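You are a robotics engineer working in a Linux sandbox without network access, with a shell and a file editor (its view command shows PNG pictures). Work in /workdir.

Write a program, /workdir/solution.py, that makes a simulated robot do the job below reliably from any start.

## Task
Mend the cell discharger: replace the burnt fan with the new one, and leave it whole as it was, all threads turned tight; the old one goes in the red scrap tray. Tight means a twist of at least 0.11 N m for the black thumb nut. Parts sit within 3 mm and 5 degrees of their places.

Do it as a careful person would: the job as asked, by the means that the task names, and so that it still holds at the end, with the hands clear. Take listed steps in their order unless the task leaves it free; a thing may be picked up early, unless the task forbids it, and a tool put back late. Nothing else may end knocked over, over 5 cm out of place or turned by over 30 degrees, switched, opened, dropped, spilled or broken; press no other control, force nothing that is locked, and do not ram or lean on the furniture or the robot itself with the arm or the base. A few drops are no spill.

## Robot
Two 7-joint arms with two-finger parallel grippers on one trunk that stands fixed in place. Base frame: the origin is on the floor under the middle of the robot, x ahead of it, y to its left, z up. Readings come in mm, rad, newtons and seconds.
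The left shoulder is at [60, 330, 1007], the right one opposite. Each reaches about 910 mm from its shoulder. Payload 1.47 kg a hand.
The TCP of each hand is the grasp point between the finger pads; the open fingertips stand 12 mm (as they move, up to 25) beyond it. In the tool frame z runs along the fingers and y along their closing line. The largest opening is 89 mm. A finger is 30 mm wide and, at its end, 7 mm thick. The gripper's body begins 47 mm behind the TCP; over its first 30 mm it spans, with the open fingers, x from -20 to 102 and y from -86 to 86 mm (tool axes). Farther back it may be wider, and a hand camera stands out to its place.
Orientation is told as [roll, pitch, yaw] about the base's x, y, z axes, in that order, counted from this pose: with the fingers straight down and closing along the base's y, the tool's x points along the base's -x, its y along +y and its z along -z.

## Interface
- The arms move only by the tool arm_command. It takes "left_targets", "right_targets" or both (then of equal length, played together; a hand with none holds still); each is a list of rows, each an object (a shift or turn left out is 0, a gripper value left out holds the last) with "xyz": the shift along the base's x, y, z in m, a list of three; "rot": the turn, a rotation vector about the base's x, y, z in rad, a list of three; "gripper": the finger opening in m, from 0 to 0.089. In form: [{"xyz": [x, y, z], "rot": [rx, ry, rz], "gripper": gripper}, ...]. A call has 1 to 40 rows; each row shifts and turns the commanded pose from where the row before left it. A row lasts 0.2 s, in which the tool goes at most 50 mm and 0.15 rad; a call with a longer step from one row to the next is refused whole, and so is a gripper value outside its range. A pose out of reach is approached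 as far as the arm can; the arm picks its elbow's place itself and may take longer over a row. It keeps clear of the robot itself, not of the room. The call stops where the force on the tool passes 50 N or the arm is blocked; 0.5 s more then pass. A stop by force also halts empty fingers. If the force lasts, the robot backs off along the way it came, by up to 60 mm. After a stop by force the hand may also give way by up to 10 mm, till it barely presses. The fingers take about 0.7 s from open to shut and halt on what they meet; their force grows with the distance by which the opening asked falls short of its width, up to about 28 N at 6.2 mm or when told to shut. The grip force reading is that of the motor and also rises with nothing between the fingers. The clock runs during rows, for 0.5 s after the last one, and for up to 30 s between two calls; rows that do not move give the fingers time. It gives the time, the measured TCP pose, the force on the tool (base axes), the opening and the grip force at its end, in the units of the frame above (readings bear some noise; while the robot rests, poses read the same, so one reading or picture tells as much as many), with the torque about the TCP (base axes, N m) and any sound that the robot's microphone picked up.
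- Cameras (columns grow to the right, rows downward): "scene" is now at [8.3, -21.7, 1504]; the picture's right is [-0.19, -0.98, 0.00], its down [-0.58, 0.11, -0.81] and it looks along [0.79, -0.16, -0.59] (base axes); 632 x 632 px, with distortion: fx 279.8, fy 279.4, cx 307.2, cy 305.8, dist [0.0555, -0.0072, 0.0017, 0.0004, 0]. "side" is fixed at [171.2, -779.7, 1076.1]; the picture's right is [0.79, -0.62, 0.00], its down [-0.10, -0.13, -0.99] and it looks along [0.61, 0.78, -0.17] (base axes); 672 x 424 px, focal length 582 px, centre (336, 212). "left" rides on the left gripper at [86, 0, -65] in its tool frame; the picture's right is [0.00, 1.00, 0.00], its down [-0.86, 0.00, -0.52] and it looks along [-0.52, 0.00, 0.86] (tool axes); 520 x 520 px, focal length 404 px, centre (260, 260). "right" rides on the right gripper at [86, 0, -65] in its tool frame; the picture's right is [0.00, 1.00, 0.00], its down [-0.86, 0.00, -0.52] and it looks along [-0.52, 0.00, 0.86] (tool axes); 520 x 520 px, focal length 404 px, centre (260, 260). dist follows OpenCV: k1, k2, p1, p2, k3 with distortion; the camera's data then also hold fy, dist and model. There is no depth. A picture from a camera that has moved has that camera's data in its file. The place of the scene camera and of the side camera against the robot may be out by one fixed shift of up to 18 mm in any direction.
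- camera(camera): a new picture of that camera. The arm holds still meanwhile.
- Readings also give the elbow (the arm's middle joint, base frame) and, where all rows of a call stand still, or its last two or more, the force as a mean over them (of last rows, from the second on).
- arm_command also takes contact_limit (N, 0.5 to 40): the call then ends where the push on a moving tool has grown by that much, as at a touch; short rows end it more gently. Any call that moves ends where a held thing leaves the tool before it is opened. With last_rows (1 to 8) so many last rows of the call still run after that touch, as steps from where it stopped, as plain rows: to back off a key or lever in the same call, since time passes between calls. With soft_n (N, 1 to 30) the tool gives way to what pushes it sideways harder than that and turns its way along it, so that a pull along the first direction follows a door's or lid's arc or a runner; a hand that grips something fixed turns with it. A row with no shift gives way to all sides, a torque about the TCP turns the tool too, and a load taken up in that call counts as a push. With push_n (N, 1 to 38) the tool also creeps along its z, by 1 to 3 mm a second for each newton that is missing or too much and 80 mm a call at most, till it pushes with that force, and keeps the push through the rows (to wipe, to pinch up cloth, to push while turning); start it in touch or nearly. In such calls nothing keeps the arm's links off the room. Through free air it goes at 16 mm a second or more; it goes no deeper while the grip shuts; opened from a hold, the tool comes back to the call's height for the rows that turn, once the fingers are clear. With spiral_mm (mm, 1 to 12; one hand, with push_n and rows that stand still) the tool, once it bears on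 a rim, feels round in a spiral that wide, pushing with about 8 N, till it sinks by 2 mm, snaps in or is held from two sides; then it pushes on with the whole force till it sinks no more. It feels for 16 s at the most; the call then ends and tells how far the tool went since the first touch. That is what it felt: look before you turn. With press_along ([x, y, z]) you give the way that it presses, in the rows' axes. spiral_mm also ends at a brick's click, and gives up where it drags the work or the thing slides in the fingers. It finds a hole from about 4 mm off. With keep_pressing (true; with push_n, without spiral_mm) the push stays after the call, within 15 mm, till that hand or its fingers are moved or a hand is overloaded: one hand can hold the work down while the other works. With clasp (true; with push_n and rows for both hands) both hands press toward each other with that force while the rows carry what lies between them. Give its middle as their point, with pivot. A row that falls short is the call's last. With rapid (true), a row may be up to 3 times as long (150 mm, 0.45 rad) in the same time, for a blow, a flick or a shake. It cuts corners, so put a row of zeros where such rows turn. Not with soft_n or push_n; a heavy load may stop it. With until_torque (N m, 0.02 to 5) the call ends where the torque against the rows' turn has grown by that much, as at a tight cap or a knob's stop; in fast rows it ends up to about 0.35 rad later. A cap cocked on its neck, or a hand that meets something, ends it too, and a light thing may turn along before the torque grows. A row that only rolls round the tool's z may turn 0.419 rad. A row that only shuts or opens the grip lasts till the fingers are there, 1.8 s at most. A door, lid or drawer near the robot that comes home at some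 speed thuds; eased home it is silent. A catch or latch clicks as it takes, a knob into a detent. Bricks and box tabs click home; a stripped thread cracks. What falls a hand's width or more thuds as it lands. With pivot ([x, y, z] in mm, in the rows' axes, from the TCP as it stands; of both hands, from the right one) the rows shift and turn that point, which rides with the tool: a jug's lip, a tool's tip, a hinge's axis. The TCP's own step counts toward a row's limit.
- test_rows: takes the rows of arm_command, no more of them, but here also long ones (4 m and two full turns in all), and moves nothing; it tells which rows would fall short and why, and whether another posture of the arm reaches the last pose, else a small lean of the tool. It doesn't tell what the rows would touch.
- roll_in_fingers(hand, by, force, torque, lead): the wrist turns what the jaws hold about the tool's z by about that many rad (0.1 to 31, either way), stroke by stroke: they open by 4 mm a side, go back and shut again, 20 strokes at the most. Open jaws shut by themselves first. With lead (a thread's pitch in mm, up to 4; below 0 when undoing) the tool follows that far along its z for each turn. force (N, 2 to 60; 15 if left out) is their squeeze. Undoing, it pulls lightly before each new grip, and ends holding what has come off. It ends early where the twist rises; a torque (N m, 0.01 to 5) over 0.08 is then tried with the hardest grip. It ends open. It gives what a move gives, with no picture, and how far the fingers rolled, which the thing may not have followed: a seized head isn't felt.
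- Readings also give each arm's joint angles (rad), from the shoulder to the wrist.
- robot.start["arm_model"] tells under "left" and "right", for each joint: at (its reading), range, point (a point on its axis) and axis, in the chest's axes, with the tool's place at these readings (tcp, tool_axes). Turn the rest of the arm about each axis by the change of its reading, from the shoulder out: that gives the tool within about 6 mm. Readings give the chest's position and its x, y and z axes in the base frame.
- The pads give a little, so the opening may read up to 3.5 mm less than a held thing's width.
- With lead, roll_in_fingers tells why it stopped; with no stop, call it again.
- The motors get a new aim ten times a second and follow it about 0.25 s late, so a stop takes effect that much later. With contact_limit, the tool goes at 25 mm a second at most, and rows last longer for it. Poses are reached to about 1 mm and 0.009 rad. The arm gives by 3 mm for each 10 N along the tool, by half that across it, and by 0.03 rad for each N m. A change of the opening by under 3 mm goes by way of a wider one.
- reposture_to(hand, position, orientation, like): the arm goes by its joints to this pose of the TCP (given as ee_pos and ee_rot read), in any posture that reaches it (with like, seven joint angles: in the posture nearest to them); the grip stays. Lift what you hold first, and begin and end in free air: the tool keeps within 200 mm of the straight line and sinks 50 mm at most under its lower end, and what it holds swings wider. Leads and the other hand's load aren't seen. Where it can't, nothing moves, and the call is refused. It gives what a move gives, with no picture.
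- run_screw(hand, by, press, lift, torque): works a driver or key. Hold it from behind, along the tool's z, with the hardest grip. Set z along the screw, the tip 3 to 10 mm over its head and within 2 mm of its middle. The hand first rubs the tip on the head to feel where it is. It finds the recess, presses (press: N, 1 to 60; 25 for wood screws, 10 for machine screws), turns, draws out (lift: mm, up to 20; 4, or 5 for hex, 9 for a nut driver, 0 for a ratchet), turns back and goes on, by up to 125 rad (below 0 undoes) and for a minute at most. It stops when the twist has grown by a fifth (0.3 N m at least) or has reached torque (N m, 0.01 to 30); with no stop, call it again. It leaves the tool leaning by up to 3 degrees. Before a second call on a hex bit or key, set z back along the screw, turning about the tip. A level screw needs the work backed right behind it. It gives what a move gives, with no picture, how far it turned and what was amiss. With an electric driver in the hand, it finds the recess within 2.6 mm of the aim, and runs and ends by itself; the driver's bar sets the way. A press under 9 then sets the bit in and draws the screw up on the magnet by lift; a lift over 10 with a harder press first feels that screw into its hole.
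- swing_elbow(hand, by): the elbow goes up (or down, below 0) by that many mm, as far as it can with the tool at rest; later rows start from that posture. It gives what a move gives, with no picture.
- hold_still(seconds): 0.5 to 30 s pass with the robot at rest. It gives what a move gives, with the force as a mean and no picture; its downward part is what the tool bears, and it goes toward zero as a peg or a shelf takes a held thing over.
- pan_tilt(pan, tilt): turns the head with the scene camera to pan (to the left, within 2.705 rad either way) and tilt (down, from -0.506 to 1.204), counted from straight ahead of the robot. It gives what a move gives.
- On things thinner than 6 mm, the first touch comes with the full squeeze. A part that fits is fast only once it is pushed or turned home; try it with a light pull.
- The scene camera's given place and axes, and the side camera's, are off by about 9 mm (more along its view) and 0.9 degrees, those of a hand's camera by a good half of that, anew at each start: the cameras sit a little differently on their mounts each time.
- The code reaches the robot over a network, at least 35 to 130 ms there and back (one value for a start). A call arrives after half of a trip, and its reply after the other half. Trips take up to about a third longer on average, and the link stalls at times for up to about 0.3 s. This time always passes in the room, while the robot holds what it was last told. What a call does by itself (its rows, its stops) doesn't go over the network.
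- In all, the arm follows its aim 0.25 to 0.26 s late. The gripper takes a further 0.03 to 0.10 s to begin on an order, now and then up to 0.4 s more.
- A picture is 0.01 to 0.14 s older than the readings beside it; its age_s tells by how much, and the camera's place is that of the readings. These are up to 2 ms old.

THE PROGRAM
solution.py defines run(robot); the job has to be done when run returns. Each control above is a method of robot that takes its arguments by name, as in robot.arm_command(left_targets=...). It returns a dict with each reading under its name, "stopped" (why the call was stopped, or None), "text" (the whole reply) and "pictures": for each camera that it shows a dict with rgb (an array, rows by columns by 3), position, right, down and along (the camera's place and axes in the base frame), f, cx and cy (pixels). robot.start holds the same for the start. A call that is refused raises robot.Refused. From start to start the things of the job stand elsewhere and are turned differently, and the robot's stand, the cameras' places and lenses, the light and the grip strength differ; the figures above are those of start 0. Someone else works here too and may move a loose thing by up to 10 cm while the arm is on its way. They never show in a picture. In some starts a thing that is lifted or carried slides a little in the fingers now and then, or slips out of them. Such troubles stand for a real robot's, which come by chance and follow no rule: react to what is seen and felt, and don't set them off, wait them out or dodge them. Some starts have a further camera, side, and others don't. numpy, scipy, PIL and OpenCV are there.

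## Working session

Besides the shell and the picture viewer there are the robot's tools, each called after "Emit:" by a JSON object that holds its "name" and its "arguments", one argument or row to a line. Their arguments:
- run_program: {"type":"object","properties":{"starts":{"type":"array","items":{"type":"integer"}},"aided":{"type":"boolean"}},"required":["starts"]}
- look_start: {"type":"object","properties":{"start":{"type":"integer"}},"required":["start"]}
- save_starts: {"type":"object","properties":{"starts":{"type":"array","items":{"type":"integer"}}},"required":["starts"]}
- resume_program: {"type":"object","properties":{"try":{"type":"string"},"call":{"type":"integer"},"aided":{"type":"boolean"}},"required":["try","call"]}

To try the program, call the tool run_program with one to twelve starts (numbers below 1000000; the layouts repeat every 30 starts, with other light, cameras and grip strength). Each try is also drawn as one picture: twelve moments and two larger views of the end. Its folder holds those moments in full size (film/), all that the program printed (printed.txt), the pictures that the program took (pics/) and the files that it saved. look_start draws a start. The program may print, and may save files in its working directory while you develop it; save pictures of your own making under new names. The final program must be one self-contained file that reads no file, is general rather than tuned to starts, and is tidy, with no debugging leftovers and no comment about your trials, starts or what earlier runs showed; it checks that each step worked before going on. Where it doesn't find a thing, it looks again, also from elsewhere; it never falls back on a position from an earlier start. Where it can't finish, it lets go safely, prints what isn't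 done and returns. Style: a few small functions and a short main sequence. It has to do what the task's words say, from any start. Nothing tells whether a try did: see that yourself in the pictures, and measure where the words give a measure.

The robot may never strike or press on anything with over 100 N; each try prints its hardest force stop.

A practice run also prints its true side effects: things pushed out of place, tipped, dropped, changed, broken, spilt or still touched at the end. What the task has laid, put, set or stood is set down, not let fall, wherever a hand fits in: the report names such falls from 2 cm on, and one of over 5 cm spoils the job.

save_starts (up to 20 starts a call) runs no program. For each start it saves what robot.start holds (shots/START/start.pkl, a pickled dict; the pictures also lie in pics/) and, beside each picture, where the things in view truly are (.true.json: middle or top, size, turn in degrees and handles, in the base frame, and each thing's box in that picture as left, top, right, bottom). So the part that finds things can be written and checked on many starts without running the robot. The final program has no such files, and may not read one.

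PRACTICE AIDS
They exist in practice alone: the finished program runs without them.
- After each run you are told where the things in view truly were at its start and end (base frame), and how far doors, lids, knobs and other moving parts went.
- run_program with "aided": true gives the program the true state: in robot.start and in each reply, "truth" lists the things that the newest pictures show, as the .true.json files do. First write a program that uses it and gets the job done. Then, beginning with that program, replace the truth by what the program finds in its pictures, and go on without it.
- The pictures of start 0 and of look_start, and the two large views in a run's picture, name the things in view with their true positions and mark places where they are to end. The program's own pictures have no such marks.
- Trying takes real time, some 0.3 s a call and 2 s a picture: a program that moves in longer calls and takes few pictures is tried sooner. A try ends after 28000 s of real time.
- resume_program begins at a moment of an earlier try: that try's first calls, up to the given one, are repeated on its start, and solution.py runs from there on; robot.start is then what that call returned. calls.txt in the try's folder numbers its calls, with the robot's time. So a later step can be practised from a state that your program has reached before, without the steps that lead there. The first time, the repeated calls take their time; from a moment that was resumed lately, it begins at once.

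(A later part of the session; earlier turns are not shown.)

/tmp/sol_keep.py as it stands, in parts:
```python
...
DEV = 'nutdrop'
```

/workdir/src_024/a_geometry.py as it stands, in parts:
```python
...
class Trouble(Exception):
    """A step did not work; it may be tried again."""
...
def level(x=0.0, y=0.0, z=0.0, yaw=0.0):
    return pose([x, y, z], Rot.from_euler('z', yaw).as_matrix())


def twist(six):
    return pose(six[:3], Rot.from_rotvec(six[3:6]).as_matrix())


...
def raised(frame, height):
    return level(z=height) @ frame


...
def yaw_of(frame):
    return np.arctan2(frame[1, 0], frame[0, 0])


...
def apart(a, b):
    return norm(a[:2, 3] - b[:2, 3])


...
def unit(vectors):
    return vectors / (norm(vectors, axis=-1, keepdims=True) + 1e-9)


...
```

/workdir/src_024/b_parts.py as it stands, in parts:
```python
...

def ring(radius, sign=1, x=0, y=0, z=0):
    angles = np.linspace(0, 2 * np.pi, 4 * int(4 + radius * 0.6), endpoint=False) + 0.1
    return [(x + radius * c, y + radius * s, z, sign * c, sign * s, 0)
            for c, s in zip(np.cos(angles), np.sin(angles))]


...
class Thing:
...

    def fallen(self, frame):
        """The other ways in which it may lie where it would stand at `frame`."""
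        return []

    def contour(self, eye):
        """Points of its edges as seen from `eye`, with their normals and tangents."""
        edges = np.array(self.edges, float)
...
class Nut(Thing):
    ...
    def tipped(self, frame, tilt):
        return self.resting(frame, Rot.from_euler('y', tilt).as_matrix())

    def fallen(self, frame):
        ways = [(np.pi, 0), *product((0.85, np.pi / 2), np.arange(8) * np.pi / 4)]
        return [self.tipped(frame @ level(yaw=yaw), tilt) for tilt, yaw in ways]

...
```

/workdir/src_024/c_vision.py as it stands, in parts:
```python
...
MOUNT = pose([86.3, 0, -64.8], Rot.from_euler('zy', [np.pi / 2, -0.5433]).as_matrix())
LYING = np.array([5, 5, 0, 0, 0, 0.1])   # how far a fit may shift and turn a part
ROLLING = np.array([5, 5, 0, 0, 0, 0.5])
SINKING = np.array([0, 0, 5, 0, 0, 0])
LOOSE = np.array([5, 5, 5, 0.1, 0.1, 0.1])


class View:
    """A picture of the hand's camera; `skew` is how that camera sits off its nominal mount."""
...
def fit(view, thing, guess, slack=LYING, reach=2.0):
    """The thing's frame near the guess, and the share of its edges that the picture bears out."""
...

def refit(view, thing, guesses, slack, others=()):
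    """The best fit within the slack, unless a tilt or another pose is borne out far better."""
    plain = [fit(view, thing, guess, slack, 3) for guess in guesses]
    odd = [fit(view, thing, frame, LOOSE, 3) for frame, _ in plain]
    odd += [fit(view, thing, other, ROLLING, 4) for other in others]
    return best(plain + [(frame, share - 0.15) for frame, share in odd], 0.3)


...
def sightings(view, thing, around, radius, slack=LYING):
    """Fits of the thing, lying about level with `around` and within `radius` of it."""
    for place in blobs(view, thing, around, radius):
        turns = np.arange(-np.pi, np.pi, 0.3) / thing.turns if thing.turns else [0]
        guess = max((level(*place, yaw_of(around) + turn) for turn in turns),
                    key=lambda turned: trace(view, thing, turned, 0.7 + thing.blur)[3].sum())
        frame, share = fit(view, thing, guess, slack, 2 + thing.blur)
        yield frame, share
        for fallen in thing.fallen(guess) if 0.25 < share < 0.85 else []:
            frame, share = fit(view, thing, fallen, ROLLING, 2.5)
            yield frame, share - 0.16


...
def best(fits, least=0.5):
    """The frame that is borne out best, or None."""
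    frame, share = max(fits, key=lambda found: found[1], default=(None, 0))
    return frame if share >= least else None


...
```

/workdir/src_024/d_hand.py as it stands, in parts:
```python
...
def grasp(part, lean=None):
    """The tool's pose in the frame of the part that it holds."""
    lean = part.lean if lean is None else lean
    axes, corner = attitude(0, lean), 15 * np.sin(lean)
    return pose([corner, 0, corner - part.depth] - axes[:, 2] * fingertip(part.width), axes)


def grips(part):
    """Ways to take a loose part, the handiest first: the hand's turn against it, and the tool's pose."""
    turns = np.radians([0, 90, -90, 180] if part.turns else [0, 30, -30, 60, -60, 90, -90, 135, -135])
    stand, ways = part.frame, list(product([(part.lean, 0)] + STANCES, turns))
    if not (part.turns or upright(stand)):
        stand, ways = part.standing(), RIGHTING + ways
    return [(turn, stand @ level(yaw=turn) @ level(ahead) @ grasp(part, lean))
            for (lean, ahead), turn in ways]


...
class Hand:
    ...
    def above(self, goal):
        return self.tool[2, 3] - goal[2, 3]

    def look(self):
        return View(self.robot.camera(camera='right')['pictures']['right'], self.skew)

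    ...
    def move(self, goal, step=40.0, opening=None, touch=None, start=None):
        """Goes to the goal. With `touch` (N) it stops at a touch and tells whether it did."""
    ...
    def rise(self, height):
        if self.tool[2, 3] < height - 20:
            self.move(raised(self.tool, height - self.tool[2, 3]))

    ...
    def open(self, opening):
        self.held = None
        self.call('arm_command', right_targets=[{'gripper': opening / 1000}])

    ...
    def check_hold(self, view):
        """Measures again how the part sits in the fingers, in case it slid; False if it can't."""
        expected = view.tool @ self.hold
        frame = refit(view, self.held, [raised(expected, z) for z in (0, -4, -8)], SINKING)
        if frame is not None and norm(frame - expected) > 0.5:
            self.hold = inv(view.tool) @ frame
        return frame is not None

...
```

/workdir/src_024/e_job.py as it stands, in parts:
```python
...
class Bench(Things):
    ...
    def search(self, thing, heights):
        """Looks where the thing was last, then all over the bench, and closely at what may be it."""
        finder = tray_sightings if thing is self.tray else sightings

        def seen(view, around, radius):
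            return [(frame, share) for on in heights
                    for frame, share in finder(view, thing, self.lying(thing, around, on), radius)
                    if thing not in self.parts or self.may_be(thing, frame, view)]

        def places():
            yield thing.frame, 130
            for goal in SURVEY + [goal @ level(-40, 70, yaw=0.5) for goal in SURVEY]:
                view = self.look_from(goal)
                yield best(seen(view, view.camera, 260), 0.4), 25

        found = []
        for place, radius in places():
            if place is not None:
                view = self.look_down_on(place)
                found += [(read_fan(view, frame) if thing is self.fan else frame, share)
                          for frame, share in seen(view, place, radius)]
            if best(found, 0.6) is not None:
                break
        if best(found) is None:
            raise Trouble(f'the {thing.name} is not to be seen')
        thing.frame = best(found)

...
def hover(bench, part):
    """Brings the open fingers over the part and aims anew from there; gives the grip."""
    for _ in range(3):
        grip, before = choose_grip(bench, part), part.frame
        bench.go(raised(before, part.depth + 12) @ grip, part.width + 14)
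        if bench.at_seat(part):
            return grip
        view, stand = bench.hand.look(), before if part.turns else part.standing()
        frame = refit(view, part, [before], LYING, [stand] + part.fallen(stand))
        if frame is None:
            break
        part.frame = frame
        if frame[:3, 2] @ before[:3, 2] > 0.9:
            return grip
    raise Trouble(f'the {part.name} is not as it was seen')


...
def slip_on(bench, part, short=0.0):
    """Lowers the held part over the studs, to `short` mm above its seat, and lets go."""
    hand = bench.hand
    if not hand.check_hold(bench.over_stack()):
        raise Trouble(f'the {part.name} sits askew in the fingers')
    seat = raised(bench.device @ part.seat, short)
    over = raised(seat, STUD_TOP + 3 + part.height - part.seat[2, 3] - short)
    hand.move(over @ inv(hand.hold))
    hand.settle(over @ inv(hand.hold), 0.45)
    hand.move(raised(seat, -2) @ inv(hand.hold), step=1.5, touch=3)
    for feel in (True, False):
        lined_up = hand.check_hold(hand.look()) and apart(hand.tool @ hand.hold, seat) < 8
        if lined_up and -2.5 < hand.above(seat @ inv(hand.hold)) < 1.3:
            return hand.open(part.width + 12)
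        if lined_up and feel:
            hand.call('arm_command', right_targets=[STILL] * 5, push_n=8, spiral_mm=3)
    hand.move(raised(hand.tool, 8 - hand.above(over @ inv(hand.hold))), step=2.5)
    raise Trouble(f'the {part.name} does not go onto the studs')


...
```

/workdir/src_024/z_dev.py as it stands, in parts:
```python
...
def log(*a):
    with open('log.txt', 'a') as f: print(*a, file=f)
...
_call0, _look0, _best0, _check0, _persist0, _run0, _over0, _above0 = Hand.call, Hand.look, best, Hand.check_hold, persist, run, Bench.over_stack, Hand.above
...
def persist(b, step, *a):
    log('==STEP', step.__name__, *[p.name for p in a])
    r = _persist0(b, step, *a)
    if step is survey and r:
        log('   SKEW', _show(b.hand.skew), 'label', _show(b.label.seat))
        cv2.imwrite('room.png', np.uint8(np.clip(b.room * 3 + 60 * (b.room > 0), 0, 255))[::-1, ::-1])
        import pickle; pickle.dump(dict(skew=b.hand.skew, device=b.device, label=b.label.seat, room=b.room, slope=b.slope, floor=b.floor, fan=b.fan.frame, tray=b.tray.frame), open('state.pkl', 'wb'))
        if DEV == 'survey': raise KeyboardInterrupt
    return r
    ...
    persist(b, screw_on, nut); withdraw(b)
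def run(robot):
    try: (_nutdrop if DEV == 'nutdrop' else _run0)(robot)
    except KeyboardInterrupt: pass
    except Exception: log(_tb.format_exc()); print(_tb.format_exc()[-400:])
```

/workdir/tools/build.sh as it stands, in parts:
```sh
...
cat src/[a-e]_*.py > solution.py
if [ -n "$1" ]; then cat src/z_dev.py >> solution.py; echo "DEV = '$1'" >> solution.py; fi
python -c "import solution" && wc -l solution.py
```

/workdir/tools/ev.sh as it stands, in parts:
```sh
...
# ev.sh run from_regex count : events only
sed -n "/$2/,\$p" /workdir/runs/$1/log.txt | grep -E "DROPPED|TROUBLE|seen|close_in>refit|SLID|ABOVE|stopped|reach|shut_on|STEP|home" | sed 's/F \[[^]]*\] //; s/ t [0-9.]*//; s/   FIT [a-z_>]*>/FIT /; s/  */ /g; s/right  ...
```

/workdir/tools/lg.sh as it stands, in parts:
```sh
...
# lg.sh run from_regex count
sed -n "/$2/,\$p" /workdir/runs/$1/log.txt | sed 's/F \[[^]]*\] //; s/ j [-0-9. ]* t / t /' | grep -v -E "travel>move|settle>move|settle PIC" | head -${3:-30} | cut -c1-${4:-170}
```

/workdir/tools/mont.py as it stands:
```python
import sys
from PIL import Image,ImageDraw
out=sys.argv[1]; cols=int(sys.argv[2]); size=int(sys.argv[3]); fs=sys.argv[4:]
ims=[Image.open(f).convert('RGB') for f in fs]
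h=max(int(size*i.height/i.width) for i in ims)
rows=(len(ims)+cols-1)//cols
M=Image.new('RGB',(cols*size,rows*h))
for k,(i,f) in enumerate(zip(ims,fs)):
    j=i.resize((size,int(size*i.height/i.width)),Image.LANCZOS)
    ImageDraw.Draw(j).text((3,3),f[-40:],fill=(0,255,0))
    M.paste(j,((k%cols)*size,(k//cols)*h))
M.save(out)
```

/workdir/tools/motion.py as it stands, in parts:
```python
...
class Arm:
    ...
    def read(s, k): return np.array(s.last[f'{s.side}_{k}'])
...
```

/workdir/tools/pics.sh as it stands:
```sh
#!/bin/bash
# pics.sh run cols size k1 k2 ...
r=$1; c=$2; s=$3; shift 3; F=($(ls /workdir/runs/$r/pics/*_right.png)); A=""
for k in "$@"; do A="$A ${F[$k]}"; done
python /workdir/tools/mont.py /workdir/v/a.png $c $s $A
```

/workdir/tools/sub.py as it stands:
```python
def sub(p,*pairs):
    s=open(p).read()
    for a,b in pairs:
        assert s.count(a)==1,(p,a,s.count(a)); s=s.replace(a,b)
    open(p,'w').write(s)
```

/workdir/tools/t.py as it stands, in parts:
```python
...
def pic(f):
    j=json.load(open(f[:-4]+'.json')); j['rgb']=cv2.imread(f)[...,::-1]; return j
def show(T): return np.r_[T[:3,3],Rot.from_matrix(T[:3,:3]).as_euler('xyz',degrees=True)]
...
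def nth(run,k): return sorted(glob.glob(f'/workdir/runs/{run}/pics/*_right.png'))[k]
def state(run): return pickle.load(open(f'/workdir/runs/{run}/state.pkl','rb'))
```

Emit:
{"name": "run_program", "arguments": {
  "starts": [122,131,134,138,140,144,147,123,125,135,141,145]
}}

```text
start 122: the program ran to its end; ended at 1343 s after 442 calls; force stops 0; side effects: none; picture: runs/024_start122/film.png
truly, at the start (base frame, mm): cell discharger middle [654.0, -237.0, 798.0], turned -78.0 degrees; new fan middle [781.0, -230.0, 750.0], turned -105.0 degrees; dust filter middle [659.0, -262.0, 836.0], turned -78.0 degrees; fan guard middle [659.0, -262.0, 844.0], turned -78.0 degrees; black thumb nut middle [636.0, -246.0, 855.0], turned -78.0 degrees; black thumb nut middle [683.0, -277.0, 855.0], turned -78.0 degrees; burnt fan middle [659.0, -262.0, 822.0], turned -78.0 degrees; scrap top [673.0, 1.0, 744.0], turned -96.0 degrees; red scrap tray middle [673.0, 1.0, 754.0], turned -96.0 degrees
truly, at the end (base frame, mm): cell discharger middle [654.0, -241.0, 798.0], turned -79.0 degrees; new fan middle [659.0, -265.0, 822.0], turned -78.0 degrees; dust filter middle [659.0, -265.0, 836.0], turned -79.0 degrees; fan guard middle [658.0, -265.0, 844.0], turned -79.0 degrees; black thumb nut middle [635.0, -249.0, 855.0], turned -106.0 degrees; black thumb nut middle [682.0, -281.0, 855.0], turned -133.0 degrees; burnt fan middle [675.0, 2.0, 754.0], turned -62.0 degrees; scrap top [673.0, 1.0, 744.0], turned -96.0 degrees; red scrap tray middle [673.0, 1.0, 754.0], turned -96.0 degrees; discharger leaflet middle [949.0, -367.0, 873.0], turned -90.0 degrees
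put_on: the dust filter is not as it was seen

start 131: the program ran to its end; ended at 1203 s after 359 calls; force stops 0; side effects: none; picture: runs/024_start131/film.png
truly, at the start (base frame, mm): cell discharger middle [656.0, -98.0, 798.0], turned -91.0 degrees; new fan middle [611.0, -266.0, 750.0], turned 140.0 degrees; dust filter middle [655.0, -123.0, 836.0], turned -91.0 degrees; fan guard middle [655.0, -123.0, 844.0], turned -91.0 degrees; black thumb nut middle [636.0, -102.0, 855.0], turned -91.0 degrees; black thumb nut middle [675.0, -143.0, 855.0], turned -91.0 degrees; burnt fan middle [655.0, -123.0, 822.0], turned -91.0 degrees; scrap top [636.0, 127.0, 744.0], turned -85.0 degrees; red scrap tray middle [636.0, 127.0, 754.0], turned -85.0 degrees
truly, at the end (base frame, mm): cell discharger middle [654.0, -99.0, 798.0], turned -92.0 degrees; new fan middle [653.0, -124.0, 822.0], turned -92.0 degrees; dust filter middle [652.0, -124.0, 836.0], turned -92.0 degrees; fan guard middle [653.0, -123.0, 844.0], turned -92.0 degrees; black thumb nut middle [634.0, -103.0, 855.0], turned 63.0 degrees; black thumb nut middle [672.0, -144.0, 855.0], turned 46.0 degrees; burnt fan middle [638.0, 129.0, 754.0], turned -51.0 degrees; scrap top [636.0, 127.0, 744.0], turned -85.0 degrees; discharger leaflet middle [899.0, -317.0, 873.0], turned -90.0 degrees
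put_on: the dust filter is not as it was seen

start 134: the program ran to its end; ended at 1292 s after 403 calls; force stops 0; side effects: none; picture: runs/024_start134/film.png
truly, at the start (base frame, mm): cell discharger middle [662.0, -81.0, 798.0], turned -82.0 degrees; new fan middle [778.0, -64.0, 750.0], turned 98.0 degrees; dust filter middle [666.0, -106.0, 836.0], turned -82.0 degrees; fan guard middle [666.0, -106.0, 844.0], turned -82.0 degrees; black thumb nut middle [643.0, -89.0, 855.0], turned -82.0 degrees; black thumb nut middle [688.0, -123.0, 855.0], turned -82.0 degrees; burnt fan middle [666.0, -106.0, 822.0], turned -82.0 degrees; scrap top [725.0, 101.0, 744.0], turned -74.0 degrees; red scrap tray middle [725.0, 101.0, 754.0], turned -74.0 degrees
truly, at the end (base frame, mm): cell discharger middle [660.0, -85.0, 798.0], turned -82.0 degrees; new fan middle [664.0, -109.0, 822.0], turned -82.0 degrees; dust filter middle [664.0, -109.0, 836.0], turned -82.0 degrees; fan guard middle [664.0, -109.0, 844.0], turned -82.0 degrees; black thumb nut middle [641.0, -93.0, 855.0], turned 37.0 degrees; black thumb nut middle [686.0, -127.0, 855.0], turned -115.0 degrees; burnt fan middle [727.0, 102.0, 754.0], turned -57.0 degrees; scrap top [725.0, 101.0, 744.0], turned -74.0 degrees; discharger leaflet middle [947.0, -269.0, 873.0], turned -90.0 degrees

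start 138: the program ran to its end; ended at 1214 s after 362 calls; force stops 0; side effects: none; picture: runs/024_start138/film.png
truly, at the start (base frame, mm): cell discharger middle [664.0, -239.0, 798.0], turned -101.0 degrees; new fan middle [641.0, -430.0, 750.0], turned 151.0 degrees; dust filter middle [660.0, -264.0, 836.0], turned -101.0 degrees; fan guard middle [660.0, -264.0, 844.0], turned -101.0 degrees; black thumb nut middle [644.0, -241.0, 855.0], turned -101.0 degrees; black thumb nut middle [675.0, -288.0, 855.0], turned -101.0 degrees; burnt fan middle [660.0, -264.0, 822.0], turned -101.0 degrees; scrap top [628.0, -34.0, 744.0], turned -96.0 degrees; red scrap tray middle [628.0, -34.0, 754.0], turned -96.0 degrees
truly, at the end (base frame, mm): cell discharger middle [663.0, -239.0, 798.0], turned -101.0 degrees; new fan middle [658.0, -264.0, 822.0], turned -101.0 degrees; dust filter middle [658.0, -264.0, 836.0], turned -101.0 degrees; fan guard middle [658.0, -263.0, 844.0], turned -101.0 degrees; black thumb nut middle [642.0, -240.0, 855.0], turned -14.0 degrees; black thumb nut middle [673.0, -288.0, 855.0], turned -131.0 degrees; burnt fan middle [631.0, -32.0, 754.0], turned -62.0 degrees; scrap top [629.0, -34.0, 744.0], turned -96.0 degrees; red scrap tray middle [629.0, -34.0, 754.0], turned -96.0 degrees; discharger leaflet middle [899.0, -417.0, 873.0], turned -90.0 degrees; new carbon filter middle [881.0, -136.0, 745.0], turned 20.0 degrees

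start 140: the program ran to its end; ended at 1417 s after 461 calls; force stops 0; side effects: none; picture: runs/024_start140/film.png
truly, at the start (base frame, mm): cell discharger middle [681.0, -77.0, 798.0], turned -59.0 degrees; new fan middle [768.0, -264.0, 750.0], turned 88.0 degrees; dust filter middle [694.0, -98.0, 836.0], turned -59.0 degrees; fan guard middle [694.0, -98.0, 844.0], turned -59.0 degrees; black thumb nut middle [666.0, -92.0, 855.0], turned -59.0 degrees; black thumb nut middle [721.0, -105.0, 855.0], turned -59.0 degrees; burnt fan middle [694.0, -98.0, 822.0], turned -59.0 degrees; scrap top [719.0, 139.0, 744.0], turned -125.0 degrees
truly, at the end (base frame, mm): cell discharger middle [681.0, -80.0, 798.0], turned -58.0 degrees; new fan middle [694.0, -101.0, 822.0], turned -58.0 degrees; dust filter middle [694.0, -101.0, 836.0], turned 32.0 degrees; fan guard middle [694.0, -101.0, 844.0], turned -58.0 degrees; black thumb nut middle [667.0, -95.0, 855.0], turned -154.0 degrees; black thumb nut middle [722.0, -108.0, 855.0], turned 6.0 degrees; burnt fan middle [720.0, 141.0, 754.0], turned -54.0 degrees; scrap top [719.0, 139.0, 744.0], turned -125.0 degrees; discharger leaflet middle [949.0, -267.0, 873.0], turned -90.0 degrees
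put_on: the dust filter is not as it was seen

start 144: the program ran to its end; ended at 1300 s after 412 calls; force stops 0; side effects: none; picture: runs/024_start144/film.png
truly, at the start (base frame, mm): cell discharger middle [722.0, -121.0, 798.0], turned -95.0 degrees; new fan middle [764.0, -264.0, 750.0], turned 43.0 degrees; dust filter middle [719.0, -146.0, 836.0], turned -95.0 degrees; fan guard middle [719.0, -146.0, 844.0], turned -95.0 degrees; black thumb nut middle [701.0, -124.0, 855.0], turned -95.0 degrees; black thumb nut middle [737.0, -168.0, 855.0], turned -95.0 degrees; burnt fan middle [719.0, -146.0, 822.0], turned -95.0 degrees; scrap top [724.0, 125.0, 744.0], turned -82.0 degrees
truly, at the end (base frame, mm): cell discharger middle [720.0, -126.0, 798.0], turned -96.0 degrees; new fan middle [717.0, -151.0, 822.0], turned -96.0 degrees; dust filter middle [717.0, -151.0, 836.0], turned -96.0 degrees; fan guard middle [717.0, -151.0, 844.0], turned -96.0 degrees; black thumb nut middle [699.0, -129.0, 855.0], turned 53.0 degrees; black thumb nut middle [735.0, -173.0, 855.0], turned 16.0 degrees; burnt fan middle [727.0, 126.0, 754.0], turned -56.0 degrees; scrap top [724.0, 125.0, 744.0], turned -82.0 degrees; discharger leaflet middle [949.0, -317.0, 873.0], turned -90.0 degrees

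start 147: the program ran to its end; ended at 1492 s after 485 calls; force stops 0; side effects: none; picture: runs/024_start147/film.png
truly, at the start (base frame, mm): cell discharger middle [686.0, -109.0, 798.0], turned -72.0 degrees; new fan middle [551.0, -173.0, 750.0], turned -60.0 degrees; dust filter middle [694.0, -133.0, 836.0], turned -72.0 degrees; fan guard middle [694.0, -133.0, 844.0], turned -72.0 degrees; black thumb nut middle [669.0, -120.0, 855.0], turned -72.0 degrees; black thumb nut middle [719.0, -145.0, 855.0], turned -72.0 degrees; burnt fan middle [694.0, -133.0, 822.0], turned -72.0 degrees; scrap top [690.0, 142.0, 744.0], turned -101.0 degrees
truly, at the end (base frame, mm): cell discharger middle [682.0, -112.0, 798.0], turned -73.0 degrees; new fan middle [689.0, -136.0, 822.0], turned -73.0 degrees; dust filter middle [690.0, -135.0, 836.0], turned -73.0 degrees; fan guard middle [690.0, -135.0, 844.0], turned 17.0 degrees; black thumb nut middle [665.0, -122.0, 855.0], turned -104.0 degrees; black thumb nut middle [715.0, -149.0, 855.0], turned -122.0 degrees; burnt fan middle [693.0, 143.0, 754.0], turned -53.0 degrees; scrap top [690.0, 143.0, 744.0], turned -101.0 degrees; discharger leaflet middle [899.0, -267.0, 873.0], turned -90.0 degrees
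take_off: the fan guard left the fingers
take_off: the fan guard is not as it was seen
take_off: the fan guard is not as it was seen
take_off: the fan guard is not as it was seen
put_on: the fan guard left the fingers

start 123: the program ran to its end; ended at 1253 s after 406 calls; force stops 0; side effects: none; picture: runs/024_start123/film.png
truly, at the start (base frame, mm): cell discharger middle [691.0, -112.0, 798.0], turned -94.0 degrees; new fan middle [575.0, -117.0, 750.0], turned 26.0 degrees; dust filter middle [689.0, -136.0, 836.0], turned -94.0 degrees; fan guard middle [689.0, -136.0, 844.0], turned -94.0 degrees; black thumb nut middle [670.0, -115.0, 855.0], turned -94.0 degrees; black thumb nut middle [707.0, -158.0, 855.0], turned -94.0 degrees; burnt fan middle [689.0, -136.0, 822.0], turned -94.0 degrees; scrap top [685.0, 101.0, 744.0], turned -84.0 degrees
truly, at the end (base frame, mm): cell discharger middle [692.0, -114.0, 798.0], turned -96.0 degrees; new fan middle [689.0, -140.0, 822.0], turned -96.0 degrees; dust filter middle [689.0, -140.0, 836.0], turned -96.0 degrees; fan guard middle [689.0, -140.0, 844.0], turned -96.0 degrees; black thumb nut middle [671.0, -117.0, 855.0], turned -28.0 degrees; black thumb nut middle [707.0, -161.0, 855.0], turned 51.0 degrees; burnt fan middle [688.0, 102.0, 754.0], turned -55.0 degrees; scrap top [685.0, 101.0, 744.0], turned -84.0 degrees; discharger leaflet middle [901.0, -319.0, 873.0], turned -90.0 degrees
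put_on: the new fan left the fingers
put_on: the dust filter is not as it was seen
put_on: the dust filter left the fingers

start 125: the program ran to its end; ended at 1319 s after 434 calls; force stops 0; side effects: none; picture: runs/024_start125/film.png
truly, at the start (base frame, mm): cell discharger middle [703.0, -254.0, 798.0], turned -76.0 degrees; new fan middle [730.0, -414.0, 750.0], turned 20.0 degrees; dust filter middle [709.0, -278.0, 836.0], turned -76.0 degrees; fan guard middle [709.0, -278.0, 844.0], turned -76.0 degrees; black thumb nut middle [685.0, -264.0, 855.0], turned -76.0 degrees; black thumb nut middle [733.0, -293.0, 855.0], turned -76.0 degrees; burnt fan middle [709.0, -278.0, 822.0], turned -76.0 degrees; scrap top [707.0, -32.0, 744.0], turned -65.0 degrees; red scrap tray middle [707.0, -32.0, 754.0], turned -65.0 degrees
truly, at the end (base frame, mm): cell discharger middle [703.0, -255.0, 798.0], turned -76.0 degrees; new fan middle [708.0, -279.0, 822.0], turned -76.0 degrees; dust filter middle [708.0, -279.0, 836.0], turned -76.0 degrees; fan guard middle [709.0, -280.0, 844.0], turned -76.0 degrees; black thumb nut middle [684.0, -265.0, 855.0], turned -116.0 degrees; black thumb nut middle [733.0, -294.0, 855.0], turned -129.0 degrees; burnt fan middle [708.0, -32.0, 754.0], turned -65.0 degrees; scrap top [707.0, -32.0, 744.0], turned -65.0 degrees; red scrap tray middle [707.0, -32.0, 754.0], turned -65.0 degrees

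start 135: the program ran to its end; ended at 1174 s after 348 calls; force stops 0; side effects: none; picture: runs/024_start135/film.png
truly, at the start (base frame, mm): cell discharger middle [708.0, -147.0, 798.0], turned -100.0 degrees; new fan middle [677.0, -352.0, 750.0], turned 129.0 degrees; dust filter middle [704.0, -172.0, 836.0], turned -100.0 degrees; fan guard middle [704.0, -172.0, 844.0], turned -100.0 degrees; black thumb nut middle [688.0, -149.0, 855.0], turned -100.0 degrees; black thumb nut middle [720.0, -195.0, 855.0], turned -100.0 degrees; burnt fan middle [704.0, -172.0, 822.0], turned -100.0 degrees; scrap top [687.0, 30.0, 744.0], turned -82.0 degrees; red scrap tray middle [687.0, 30.0, 754.0], turned -82.0 degrees
truly, at the end (base frame, mm): cell discharger middle [710.0, -150.0, 798.0], turned -101.0 degrees; new fan middle [705.0, -175.0, 822.0], turned -101.0 degrees; dust filter middle [705.0, -175.0, 836.0], turned -101.0 degrees; fan guard middle [705.0, -175.0, 844.0], turned -101.0 degrees; black thumb nut middle [689.0, -151.0, 855.0], turned 57.0 degrees; black thumb nut middle [720.0, -199.0, 855.0], turned -27.0 degrees; burnt fan middle [689.0, 31.0, 754.0], turned -60.0 degrees; scrap top [687.0, 30.0, 744.0], turned -82.0 degrees; red scrap tray middle [687.0, 30.0, 754.0], turned -82.0 degrees; discharger leaflet middle [949.0, -367.0, 873.0], turned -90.0 degrees

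start 141: the program ran to its end; ended at 1326 s after 409 calls; force stops 0; side effects: none; picture: runs/024_start141/film.png
truly, at the start (base frame, mm): cell discharger middle [682.0, -91.0, 798.0], turned -108.0 degrees; new fan middle [718.0, -275.0, 750.0], turned 13.0 degrees; dust filter middle [675.0, -114.0, 836.0], turned -108.0 degrees; fan guard middle [675.0, -114.0, 844.0], turned -108.0 degrees; black thumb nut middle [662.0, -89.0, 855.0], turned -108.0 degrees; black thumb nut middle [688.0, -140.0, 855.0], turned -108.0 degrees; burnt fan middle [675.0, -114.0, 822.0], turned -108.0 degrees; scrap top [677.0, 112.0, 744.0], turned -110.0 degrees
truly, at the end (base frame, mm): cell discharger middle [670.0, -100.0, 798.0], turned -109.0 degrees; new fan middle [663.0, -124.0, 822.0], turned -109.0 degrees; dust filter middle [663.0, -124.0, 836.0], turned -109.0 degrees; fan guard middle [663.0, -124.0, 844.0], turned -109.0 degrees; black thumb nut middle [650.0, -99.0, 855.0], turned 36.0 degrees; black thumb nut middle [675.0, -149.0, 855.0], turned 42.0 degrees; burnt fan middle [680.0, 113.0, 754.0], turned -54.0 degrees; scrap top [677.0, 112.0, 744.0], turned -110.0 degrees; discharger leaflet middle [894.0, -322.0, 873.0], turned -89.0 degrees
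put_on: the dust filter is not as it was seen
put_on: the fan guard does not go onto the studs

start 145: the program ran to its end; ended at 1173 s after 344 calls; force stops 0; side effects: none; picture: runs/024_start145/film.png
truly, at the start (base frame, mm): cell discharger middle [660.0, -145.0, 798.0], turned -101.0 degrees; new fan middle [663.0, -366.0, 750.0], turned -118.0 degrees; dust filter middle [656.0, -170.0, 836.0], turned -101.0 degrees; fan guard middle [656.0, -170.0, 844.0], turned -101.0 degrees; black thumb nut middle [640.0, -146.0, 855.0], turned -101.0 degrees; black thumb nut middle [671.0, -193.0, 855.0], turned -101.0 degrees; burnt fan middle [656.0, -170.0, 822.0], turned -101.0 degrees; scrap top [676.0, 91.0, 744.0], turned -102.0 degrees
truly, at the end (base frame, mm): cell discharger middle [659.0, -146.0, 798.0], turned -101.0 degrees; new fan middle [655.0, -170.0, 822.0], turned -101.0 degrees; dust filter middle [654.0, -170.0, 836.0], turned -101.0 degrees; fan guard middle [654.0, -171.0, 844.0], turned -101.0 degrees; black thumb nut middle [638.0, -147.0, 855.0], turned 82.0 degrees; black thumb nut middle [670.0, -194.0, 855.0], turned -50.0 degrees; burnt fan middle [677.0, 93.0, 754.0], turned -56.0 degrees; scrap top [676.0, 91.0, 744.0], turned -102.0 degrees; discharger leaflet middle [899.0, -317.0, 873.0], turned -90.0 degrees; red scrap tray middle [676.0, 91.0, 754.0], turned -102.0 degrees
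```

```bash
cd /workdir; f() { sed -n "/$2/,/$3/p" runs/$1/log.txt | grep -E "TROUBLE|find>search |hover>refit|pick_up \[|SLID|ABOVE|stopped|shut_on|STEP|check_hold|push_n|DEVICE" | uniq | sed 's/ j [-0-9. ]* t / t /; s/   FIT [a-z_>]*>/FIT /; s/  */ /g; s/(right hand)//; s/(the readings.*//; s/; the commanded.*//' | cut -c1-200; }; f 024_start140 "STEP take_off dust" "STEP scrap" | tail -4;  f 024_start140 "STEP put_on dust" "STEP put_on fan g" | head -14; echo; f 024_start147 "STEP take_off fan" "STEP take_off dust"; echo;  f 024_start141 "STEP put_on fan g" "STEP screw"
```

```text
FIT refit [ 702.83 -357.93 780.99 -0. -0.01 31.39] s0.99 [0.99, 0.85, 0.85]
#131 take_off>park>set_down>move contact_limit=3 [703.2, -358.3, 763.4] [-0.002, 0.0, -2.594] F [-0.6, -0.1, 0.7] o 52.8 t 566.7 stopped in row 8 : touch
 ABOVE take_off>park>set_down -0.1
==STEP scrap burnt fan
==STEP put_on dust filter
FIT search [ 703.88 -357.22 747.81 0. 0. 31.41] s1.00 [0.26, 0.16, 0.14]
FIT refit [ 703.87 -357.19 747.81 0. 0. 31.41] s0.00 [-0.15, -0.15]
!!TROUBLE the dust filter is not as it was seen
FIT search [ 797.04 -336.79 747.81 0. 0. 26.31] s0.53 [0.34, 0.16, 0.14]
FIT search [ 797.17 -337.07 747.81 0. 0. -63.64] s1.00 [0.53, 0.34, 0.16]
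FIT refit [ 797.17 -337.03 747.81 0. 0. -63.59] s1.00 [0.85, 0.85]
#264 put_on>take>pick_up>shut_on [795.7, -338.0, 766.8] [-0.005, 0.297, -2.683] F [-0.2, 0.8, -0.3] o 52.8 t 778.6
FIT pick_up [ 797.28 -336.82 747.81 0. 0. -63.61] s1.00 []
FIT refit [ 702.27 -356.42 779.13 0.34 0. 31.55] s1.00 [1.0, 1.0, 0.85]
#272 take>park>set_down>move contact_limit=3 [704.8, -360.0, 766.6] [-0.005, 0.302, -1.021] F [0.2, 0.4, 0.5] o 52.8 t 797.4 stopped in row 9 : touch
 ABOVE put_on>take>park>set_down -0.1
FIT search [ 702.98 -357.6 747.81 0. 0. 31.54] s1.00 [0.15, 0.13, 0.0]
FIT refit [ 703.18 -357.8 747.81 0. 0. 31.5 ] s1.00 [0.85, 0.85]

==STEP take_off fan guard
 DEVICE [ 694.28 -132.8 848.1 0. 0. 18.04]
#90 take_off>pick_up>shut_on [694.0, -133.2, 862.4] [0.0, 0.002, -2.831] F [0.4, -0.2, 0.0] o 56.0 t 497.6
FIT pick_up [ 694.21 -133.16 848.1 0. 0. 17.81] s0.90 []
!!TROUBLE the fan guard left the fingers
#93 set_down>go>travel>move [682.4, -237.7, 895.0] [0.002, 0.003, -2.829] F [0.2, -0.5, 0.8] o 0.0 t 503.3 heard: thud stopped in row 7 : the held thing left the tool
FIT search [ 648.37 -230.37 748.1 0. 0. -26.97] s0.66 []
FIT refit [ 651.05 -230.56 748.1 0. 0. -20.99] s0.20 [0.19, 0.04]
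!!TROUBLE the fan guard is not as it was seen
FIT search [ 649.53 -230.43 748.1 0. 0. -25.41] s0.56 []
FIT search [ 649.53 -230.43 748.1 0. 0. -25.41] s0.56 [0.53]
FIT search [ 649.53 -230.43 748.1 0. 0. -25.41] s0.56 [0.55, 0.53]
FIT search [ 649.4 -230.7 748.1 0. 0. -114.6] s0.57 [0.56, 0.55, 0.53]
FIT refit [ 650.28 -230.01 748.1 0. 0. -112.6 ] s0.20 [0.15, 0.05]
!!TROUBLE the fan guard is not as it was seen
FIT search [ 649.5 -230.3 748.1 0. 0. -115.23] s0.55 []
FIT search [ 649.5 -230.3 748.1 0. 0. -115.23] s0.55 [0.53]
FIT search [ 649.41 -230.53 748.1 0. 0. -115.35] s0.56 [0.55, 0.53]
FIT search [ 649.41 -230.53 748.1 0. 0. -115.35] s0.56 [0.56, 0.55, 0.53]
FIT refit [ 647.6 -230.99 750.44 11.83 9.1 -115.24] s0.30 [0.18, 0.03]
!!TROUBLE the fan guard is not as it was seen
FIT search [ 649.76 -230.46 748.1 0. 0. -115.13] s0.56 []
FIT search [ 649.54 -230.72 748.1 0. 0. -114.7 ] s0.57 [0.56]
FIT search [ 649.54 -230.72 748.1 0. 0. -114.7 ] s0.57 [0.56, 0.53]
FIT search [ 649.54 -230.72 748.1 0. 0. -114.7 ] s0.57 [0.56, 0.56, 0.53]
FIT refit [ 647.27 -230.49 756.71 0.28 -17.35 -118.76] s0.85 [0.35, 0.2]
#185 take_off>pick_up>shut_on [647.1, -229.6, 775.9] [0.005, 0.498, -2.067] F [-1.2, 0.0, 0.0] o 55.9 t 698.5
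FIT pick_up [ 647.29 -230.37 756.71 0.28 -17.35 -118.82] s0.95 []
FIT refit [ 575.54 -352.14 780.77 0.16 -0.18 -50.9 ] s0.99 [0.99, 0.99, 0.84]
#194 take_off>park>set_down>move contact_limit=3 [577.1, -356.0, 767.4] [0.007, 0.8, -0.881] F [-0.7, 0.2, 0.4] o 55.9 t 717.7 stopped in row 8 : touch
 ABOVE take_off>park>set_down 0.7
==STEP take_off dust filter

==STEP put_on fan guard
FIT search [ 626.79 -305.86 748.34 0. 0. -17.73] s1.00 []
FIT refit [ 626.76 -305.75 748.34 0. 0. -17.75] s1.00 [0.85, 0.85]
#244 put_on>take>pick_up>shut_on [625.9, -305.5, 763.3] [0.004, -0.005, 2.834] F [0.2, -0.4, 0.2] o 56.2 t 750.4
FIT pick_up [ 626.59 -306.15 748.34 0. 0. -17.75] s0.94 []
 DEVICE [ 671.56 -118.64 848.34 0. 0. -20.07]
FIT refit [ 672. -118.89 872.76 -0.03 -0.24 -20.28] s0.94 [0.79, 0.12, 0.12]
#262 put_on>slip_on>move contact_limit=3 [671.1, -117.6, 869.7] [0.003, -0.002, 2.791] F [-0.3, 0.3, 0.5] o 56.2 t 771.9 stopped in row 12 : touch
FIT refit [ 671.62 -118.47 855.02 -0.08 -0.2 -20.26] s0.93 [0.77, 0.13, 0.13]
 ABOVE put_on>slip_on 6.8
#264 put_on>slip_on push_n=8 [665.6, -124.9, 863.3] [0.001, -0.007, 2.761] F [0.3, 2.0, 6.1] o 56.2 t 786.3 the right tool went since the first touch: [-5.7, -7.0, 0.0]
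FIT refit [ 666.28 -125.53 848.61 0.09 0.08 -22.01] s0.91 [0.76, 0.16, 0.16]
 ABOVE put_on>slip_on -18.6
!!TROUBLE the fan guard does not go onto the studs
FIT refit [ 625.61 -305.04 781.79 -0.03 -0.32 -20.27] s0.94 [0.79, 0.11, 0.11]
#273 park>set_down>move contact_limit=3 [626.1, -304.3, 763.4] [0.004, 0.0, 2.791] F [0.6, -0.3, 0.7] o 56.2 t 808.2 stopped in row 8 : touch
 ABOVE park>set_down 0.5
FIT search [ 626.46 -305.02 748.34 0. 0. -20.18] s1.00 []
FIT refit [ 626.57 -305.14 748.34 0. 0. -20.18] s1.00 [0.85, 0.85]
#289 put_on>take>pick_up>shut_on [626.1, -304.3, 763.4] [-0.002, -0.001, 2.785] F [0.0, 0.4, 0.3] o 55.8 t 831.6
FIT pick_up [ 626.54 -304.59 748.34 0. 0. -20.15] s0.96 []
 DEVICE [ 665.77 -125.15 848.34 0. 0. -21.29]
FIT refit [ 665.72 -126.3 871.71 -0.25 -0.13 -21.13] s0.94 [0.79, 0.14, 0.14]
#312 put_on>slip_on>move contact_limit=3 [665.7, -125.4, 863.7] [0.0, 0.0, 2.768] F [0.5, 1.6, 0.2] o 55.8 t 862.9 stopped in row 16 : touch
FIT refit [ 665.84 -125.94 848.36 -0.16 -0.11 -21.16] s0.90 [0.75, 0.18, 0.16]
 ABOVE put_on>slip_on 0.3
 DEVICE [ 665.83 -125.39 848.34 0. 0. -21.27]
==STEP screw_on thumb nut
```

```bash
cd /workdir; sed -n "/STEP take_off fan/,/STEP take_off dust/p" runs/024_start147/log.txt | grep -E "PIC" | awk '{print $2,$3}' | sed 's/.*>\([a-z_]*>[a-z_]*\) /\1 /' | tr '\n' ';'; 
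```

```text
over_stack>look_from PIC23;close_in>settle PIC24;close_in>settle PIC25;close_in>settle PIC26;close_in>settle PIC27;close_in>settle PIC28;take_off>pick_up PIC29;look_down_on>look_from PIC30;pick_up>hover PIC31;look_down_on>look_from PIC32;places>look_from PIC33;look_down_on>look_from PIC34;places>look_from PIC35;places>look_from PIC36;look_down_on>look_from PIC37;places>look_from PIC38;look_down_on>look_from PIC39;places>look_from PIC40;places>look_from PIC41;pick_up>hover PIC42;look_down_on>look_from PIC43;places>look_from PIC44;look_down_on>look_from PIC45;places>look_from PIC46;places>look_from PIC47;look_down_on>look_from PIC48;places>look_from PIC49;look_down_on>look_from PIC50;places>look_from PIC51;places>look_from PIC52;pick_up>hover PIC53;look_down_on>look_from PIC54;places>look_from PIC55;look_down_on>look_from PIC56;places>look_from PIC57;places>look_from PIC58;look_down_on>look_from PIC59;places>look_from PIC60;look_down_on>look_from PIC61;places>look_from PIC62;places>look_from PIC63;pick_up>hover PIC64;close_in>settle PIC65;close_in>settle PIC66;close_in>settle PIC67;take_off>pick_up PIC68;park>set_down PIC69;
```

```bash
cd /workdir; tools/pics.sh 024_start147 4 380 30 31 64 68
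```

```text
(no output)
```

View /workdir/v/a.png

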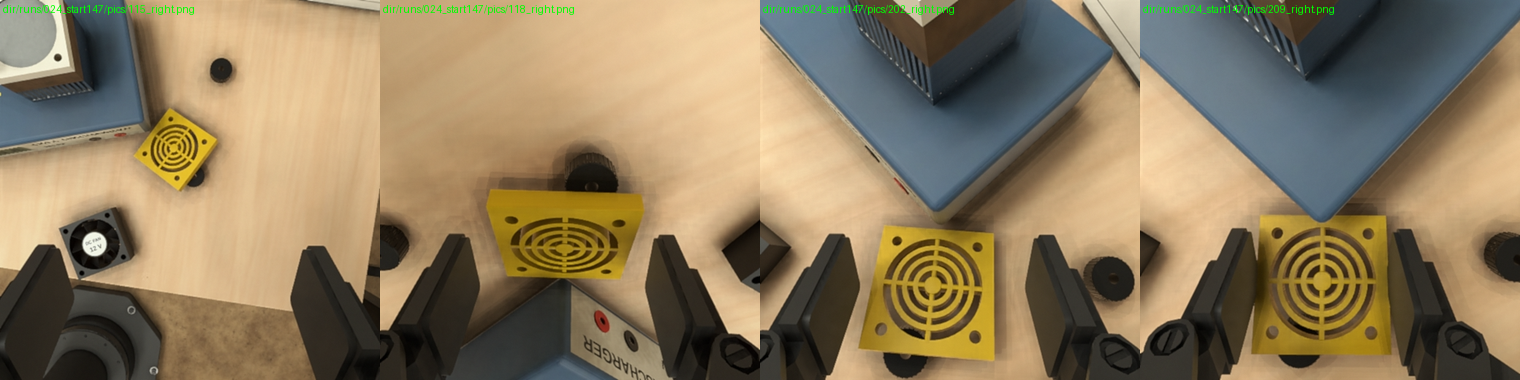

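```bash
cd /workdir; cat > /tmp/ed11.py <<'E'
import sys; sys.path.insert(0,'/workdir/tools')
from sub import sub
sub('src/b_parts.py',
('''def ring(radius''','''LYING = np.array([5, 5, 0, 0, 0, 0.1])  # how far a fit may shift and turn a part
ROLLING = np.array([5, 5, 0, 0, 0, 0.5])
SINKING = np.array([0, 0, 5, 0, 0, 0])
LOOSE = np.array([5, 5, 5, 0.1, 0.1, 0.1])


def ring(radius'''),
('''    def fallen(self, frame):
        """The other ways in which it may lie where it would stand at `frame`."""
        return []
''','''    def fallen(self, frame):
        """The ways in which it may be propped up where it would lie at `frame`, with their slack."""
        tilts = product((0.3, 0.55), np.arange(8) * np.pi / 4)
        return [(raised(frame, tilt * self.width / 2) @ twist([0, 0, 0, tilt * np.cos(a), tilt * np.sin(a), 0]),
                 LOOSE) for tilt, a in tilts]
'''),
("return [self.tipped(frame @ level(yaw=yaw), tilt) for tilt, yaw in ways]","return [(self.tipped(frame @ level(yaw=yaw), tilt), ROLLING) for tilt, yaw in ways]"),
)
sub('src/c_vision.py',
('''LYING = np.array([5, 5, 0, 0, 0, 0.1])   # how far a fit may shift and turn a part
ROLLING = np.array([5, 5, 0, 0, 0, 0.5])
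SINKING = np.array([0, 0, 5, 0, 0, 0])
LOOSE = np.array([5, 5, 5, 0.1, 0.1, 0.1])
''',''),
('''    odd = [fit(view, thing, frame, LOOSE, 3) for frame, _ in plain]
    odd += [fit(view, thing, other, ROLLING, 4) for other in others]
    return best(plain + [(frame, share - 0.15) for frame, share in odd], 0.3)
''','''    others = [*((frame, LOOSE) for frame, _ in plain), *others]
    return best(plain + rivals(view, thing, others, max(share for _, share in plain)), 0.3)
'''),
('''def refit(''','''def rivals(view, thing, ways, share):
    """Fits of less likely poses, which have to beat that share by a good margin."""
    fits = (fit(view, thing, *way, reach=3) for way in ways if share < 0.85)
    return [(frame, share - 0.15) for frame, share in fits]


def refit('''),
('''        for fallen in thing.fallen(guess) if 0.25 < share < 0.85 else []:
            frame, share = fit(view, thing, fallen, ROLLING, 2.5)
            yield frame, share - 0.16
''','''        if share > 0.2 and slack is LYING:
            yield from rivals(view, thing, thing.fallen(guess), share)
'''),
)
sub('src/d_hand.py',
('''    return [(turn, stand @ level(yaw=turn) @ level(ahead) @ grasp(part, lean))
            for (lean, ahead), turn in ways]
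''','''    ways = [(turn, stand @ level(yaw=turn) @ level(ahead) @ grasp(part, lean))
            for (lean, ahead), turn in ways]
    return sorted(ways, key=lambda way: int(abs(way[1][2, 1]) / 0.15))  # level fingers first
'''))
sub('src/e_job.py',
('''        finder = tray_sightings if thing is self.tray else sightings

        def seen(view, around, radius):
            return''','''        finder = tray_sightings if thing is self.tray else sightings
        yaw = 0 if thing.frame is None else yaw_of(thing.frame)

        def seen(view, around, radius):
            around = level(*around[:3, 3], yaw)
            return'''),
("[stand] + part.fallen(stand))","[(stand, LYING), *part.fallen(stand)])"),
("before[:3, 2] > 0.9:","before[:3, 2] > 0.96:"),
('''        lined_up = hand.check_hold(hand.look()) and apart(hand.tool @ hand.hold, seat) < 8
        if lined_up and -2.5 < hand.above(seat @ inv(hand.hold)) < 1.3:
            return hand.open(part.width + 12)
        if lined_up and feel:
''','''        if hand.check_hold(hand.look()) and -2.5 < hand.above(seat @ inv(hand.hold)) < 1.3:
            return hand.open(part.width + 12)
        if feel:
'''),
)
E
python /tmp/ed11.py; cat > /tmp/m8.py <<'E'
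exec(open('tools/t.py').read())
run='024_start147'; s=state(run); z=s['device'][2,3]-100
for k in (30,32,33,34,35,36,37,38,40,41):
    v=View(pic(nth(run,k)),s['skew']); t=time.time()
    F=sorted(sightings(v,guard,level(650,-230,z,.3),130),key=lambda q:-q[1])[:2]
    print(k,'%.1fs'%(time.time()-t),*['%s %.2f'%(show(f),b) for f,b in F])
for k,yaw in ((31,-27),(42,-114),(53,-115),(64,-115)):
    v=View(pic(nth(run,k)),s['skew']); f=level(649,-230.5,z,np.radians(yaw)); t=time.time()
    g=refit(v,guard,[f],LYING,[(f,LYING),*guard.fallen(f)]); print(k,'%.1fs'%(time.time()-t),g is not None and show(g))
E
python /tmp/m8.py
```

```text
30 1.9s [ 647.53 -230.76  755.65  -17.02   -0.3   -28.6 ] 0.85 [ 647.51 -230.77  755.78  -17.15   -0.21  -28.61] 0.85
32 1.9s [ 647.9  -230.69  754.81  -16.78   -0.54  -28.57] 0.85 [ 647.88 -230.69  754.9   -16.83   -0.42  -28.57] 0.85
33 0.5s [ 646.64 -232.18  748.1     0.      0.    -28.45] 0.96 [ 559.34 -334.01  748.1     0.      0.     26.77] 0.08
34 1.9s [ 647.61 -230.77  754.82  -16.82   -0.29  -28.51] 0.85 [ 647.57 -230.77  754.95  -16.93   -0.24  -28.51] 0.85
35 0.3s [ 555.02 -110.56  748.1     0.      0.    -12.85] 0.08
36 1.9s [ 647.74 -229.13  753.19   -0.36   16.63   60.92] 0.83 [ 647.75 -229.25  753.52   -0.61   16.72   60.82] 0.83
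37 1.9s [ 647.9  -230.79  754.86  -16.62   -0.49  -28.55] 0.85 [ 647.88 -230.79  754.95  -16.67   -0.37  -28.56] 0.85
38 1.7s [ 647.27 -230.27  755.47  -16.81   -0.66  -28.54] 0.85 [ 647.29 -230.25  755.22  -16.58   -0.79  -28.52] 0.85
40 0.1s
41 0.1s
31 3.3s [ 647.38 -230.79  756.52  -17.46   -0.05  -28.72]
42 3.3s [ 647.25 -230.36  756.44    0.15  -17.48 -118.77]
53 2.3s [ 647.15 -230.38  756.56    0.84  -17.04 -118.8 ]
64 2.2s [ 647.27 -230.49  756.71    0.28  -17.35 -118.76]
```

```bash
cd /workdir; cat > /tmp/ed12.py <<'E'
import sys; sys.path.insert(0,'/workdir/tools')
from sub import sub
sub('src/c_vision.py',
('''def rivals(view, thing, ways, share):
    """Fits of less likely poses, which have to beat that share by a good margin."""
    fits = (fit(view, thing, *way, reach=3) for way in ways if share < 0.85)
''','''def rivals(view, thing, ways, to_beat):
    """Fits of less likely poses, which have to win by a good margin."""
    fits = (fit(view, thing, *way, reach=3) for way in ways if to_beat < 0.85)
'''))
sub('src/z_dev.py',
('''def run(robot):
''','''_travel0 = Hand.travel; _D = {}
def _travel(s, goal, height, opening=None):
    part, b = s.held, _D.get('bench')
    if DEV == 'drops' and part and b and _D.get((_D['step'], id(part))) is None and _D['count'] < 4:
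        rng = _D.setdefault('rng', np.random.default_rng(int(abs(s.robot.start['right_ee_pos'][0]) * 10 + b.device[0, 3] * 10)))
        _D[_D['step'], id(part)] = 1
        if rng.random() < (0.45 if part.turns else 0.2):
            s.rise(height); a, z = s.tool, raised(goal, height - goal[2, 3])
            near, far = sorted((a, z), key=lambda f: apart(f, b.device)); d = rng.uniform(0, 120)
            at = near.copy(); at[:2, 3] += unit((far - near)[:2, 3]) * d
            s.move(at); s.open(part.width + 8); part.frame = raised(part.frame, -200); _D['count'] += 1; s.robot.hold_still(seconds=2)
            r = s.robot.camera(camera='scene')
            log('DROPPED', part.name, 'at %.0f' % d, 'device', b.device[:3, 3], [(t['centre'], t['tilt']) for t in r.get('truth', []) if t['name'].endswith(part.name)])
            raise Trouble('dropped')
    return _travel0(s, goal, height, opening)
Hand.travel = _travel
def run(robot):
'''),
('''    r = _persist0(b, step, *a)
''','''    _D.update(bench=b, step=step.__name__, count=_D.get('count', 0))
    r = _persist0(b, step, *a)
'''))
E
python /tmp/ed12.py; tools/build.sh drops
```

```text
1081 solution.py
```

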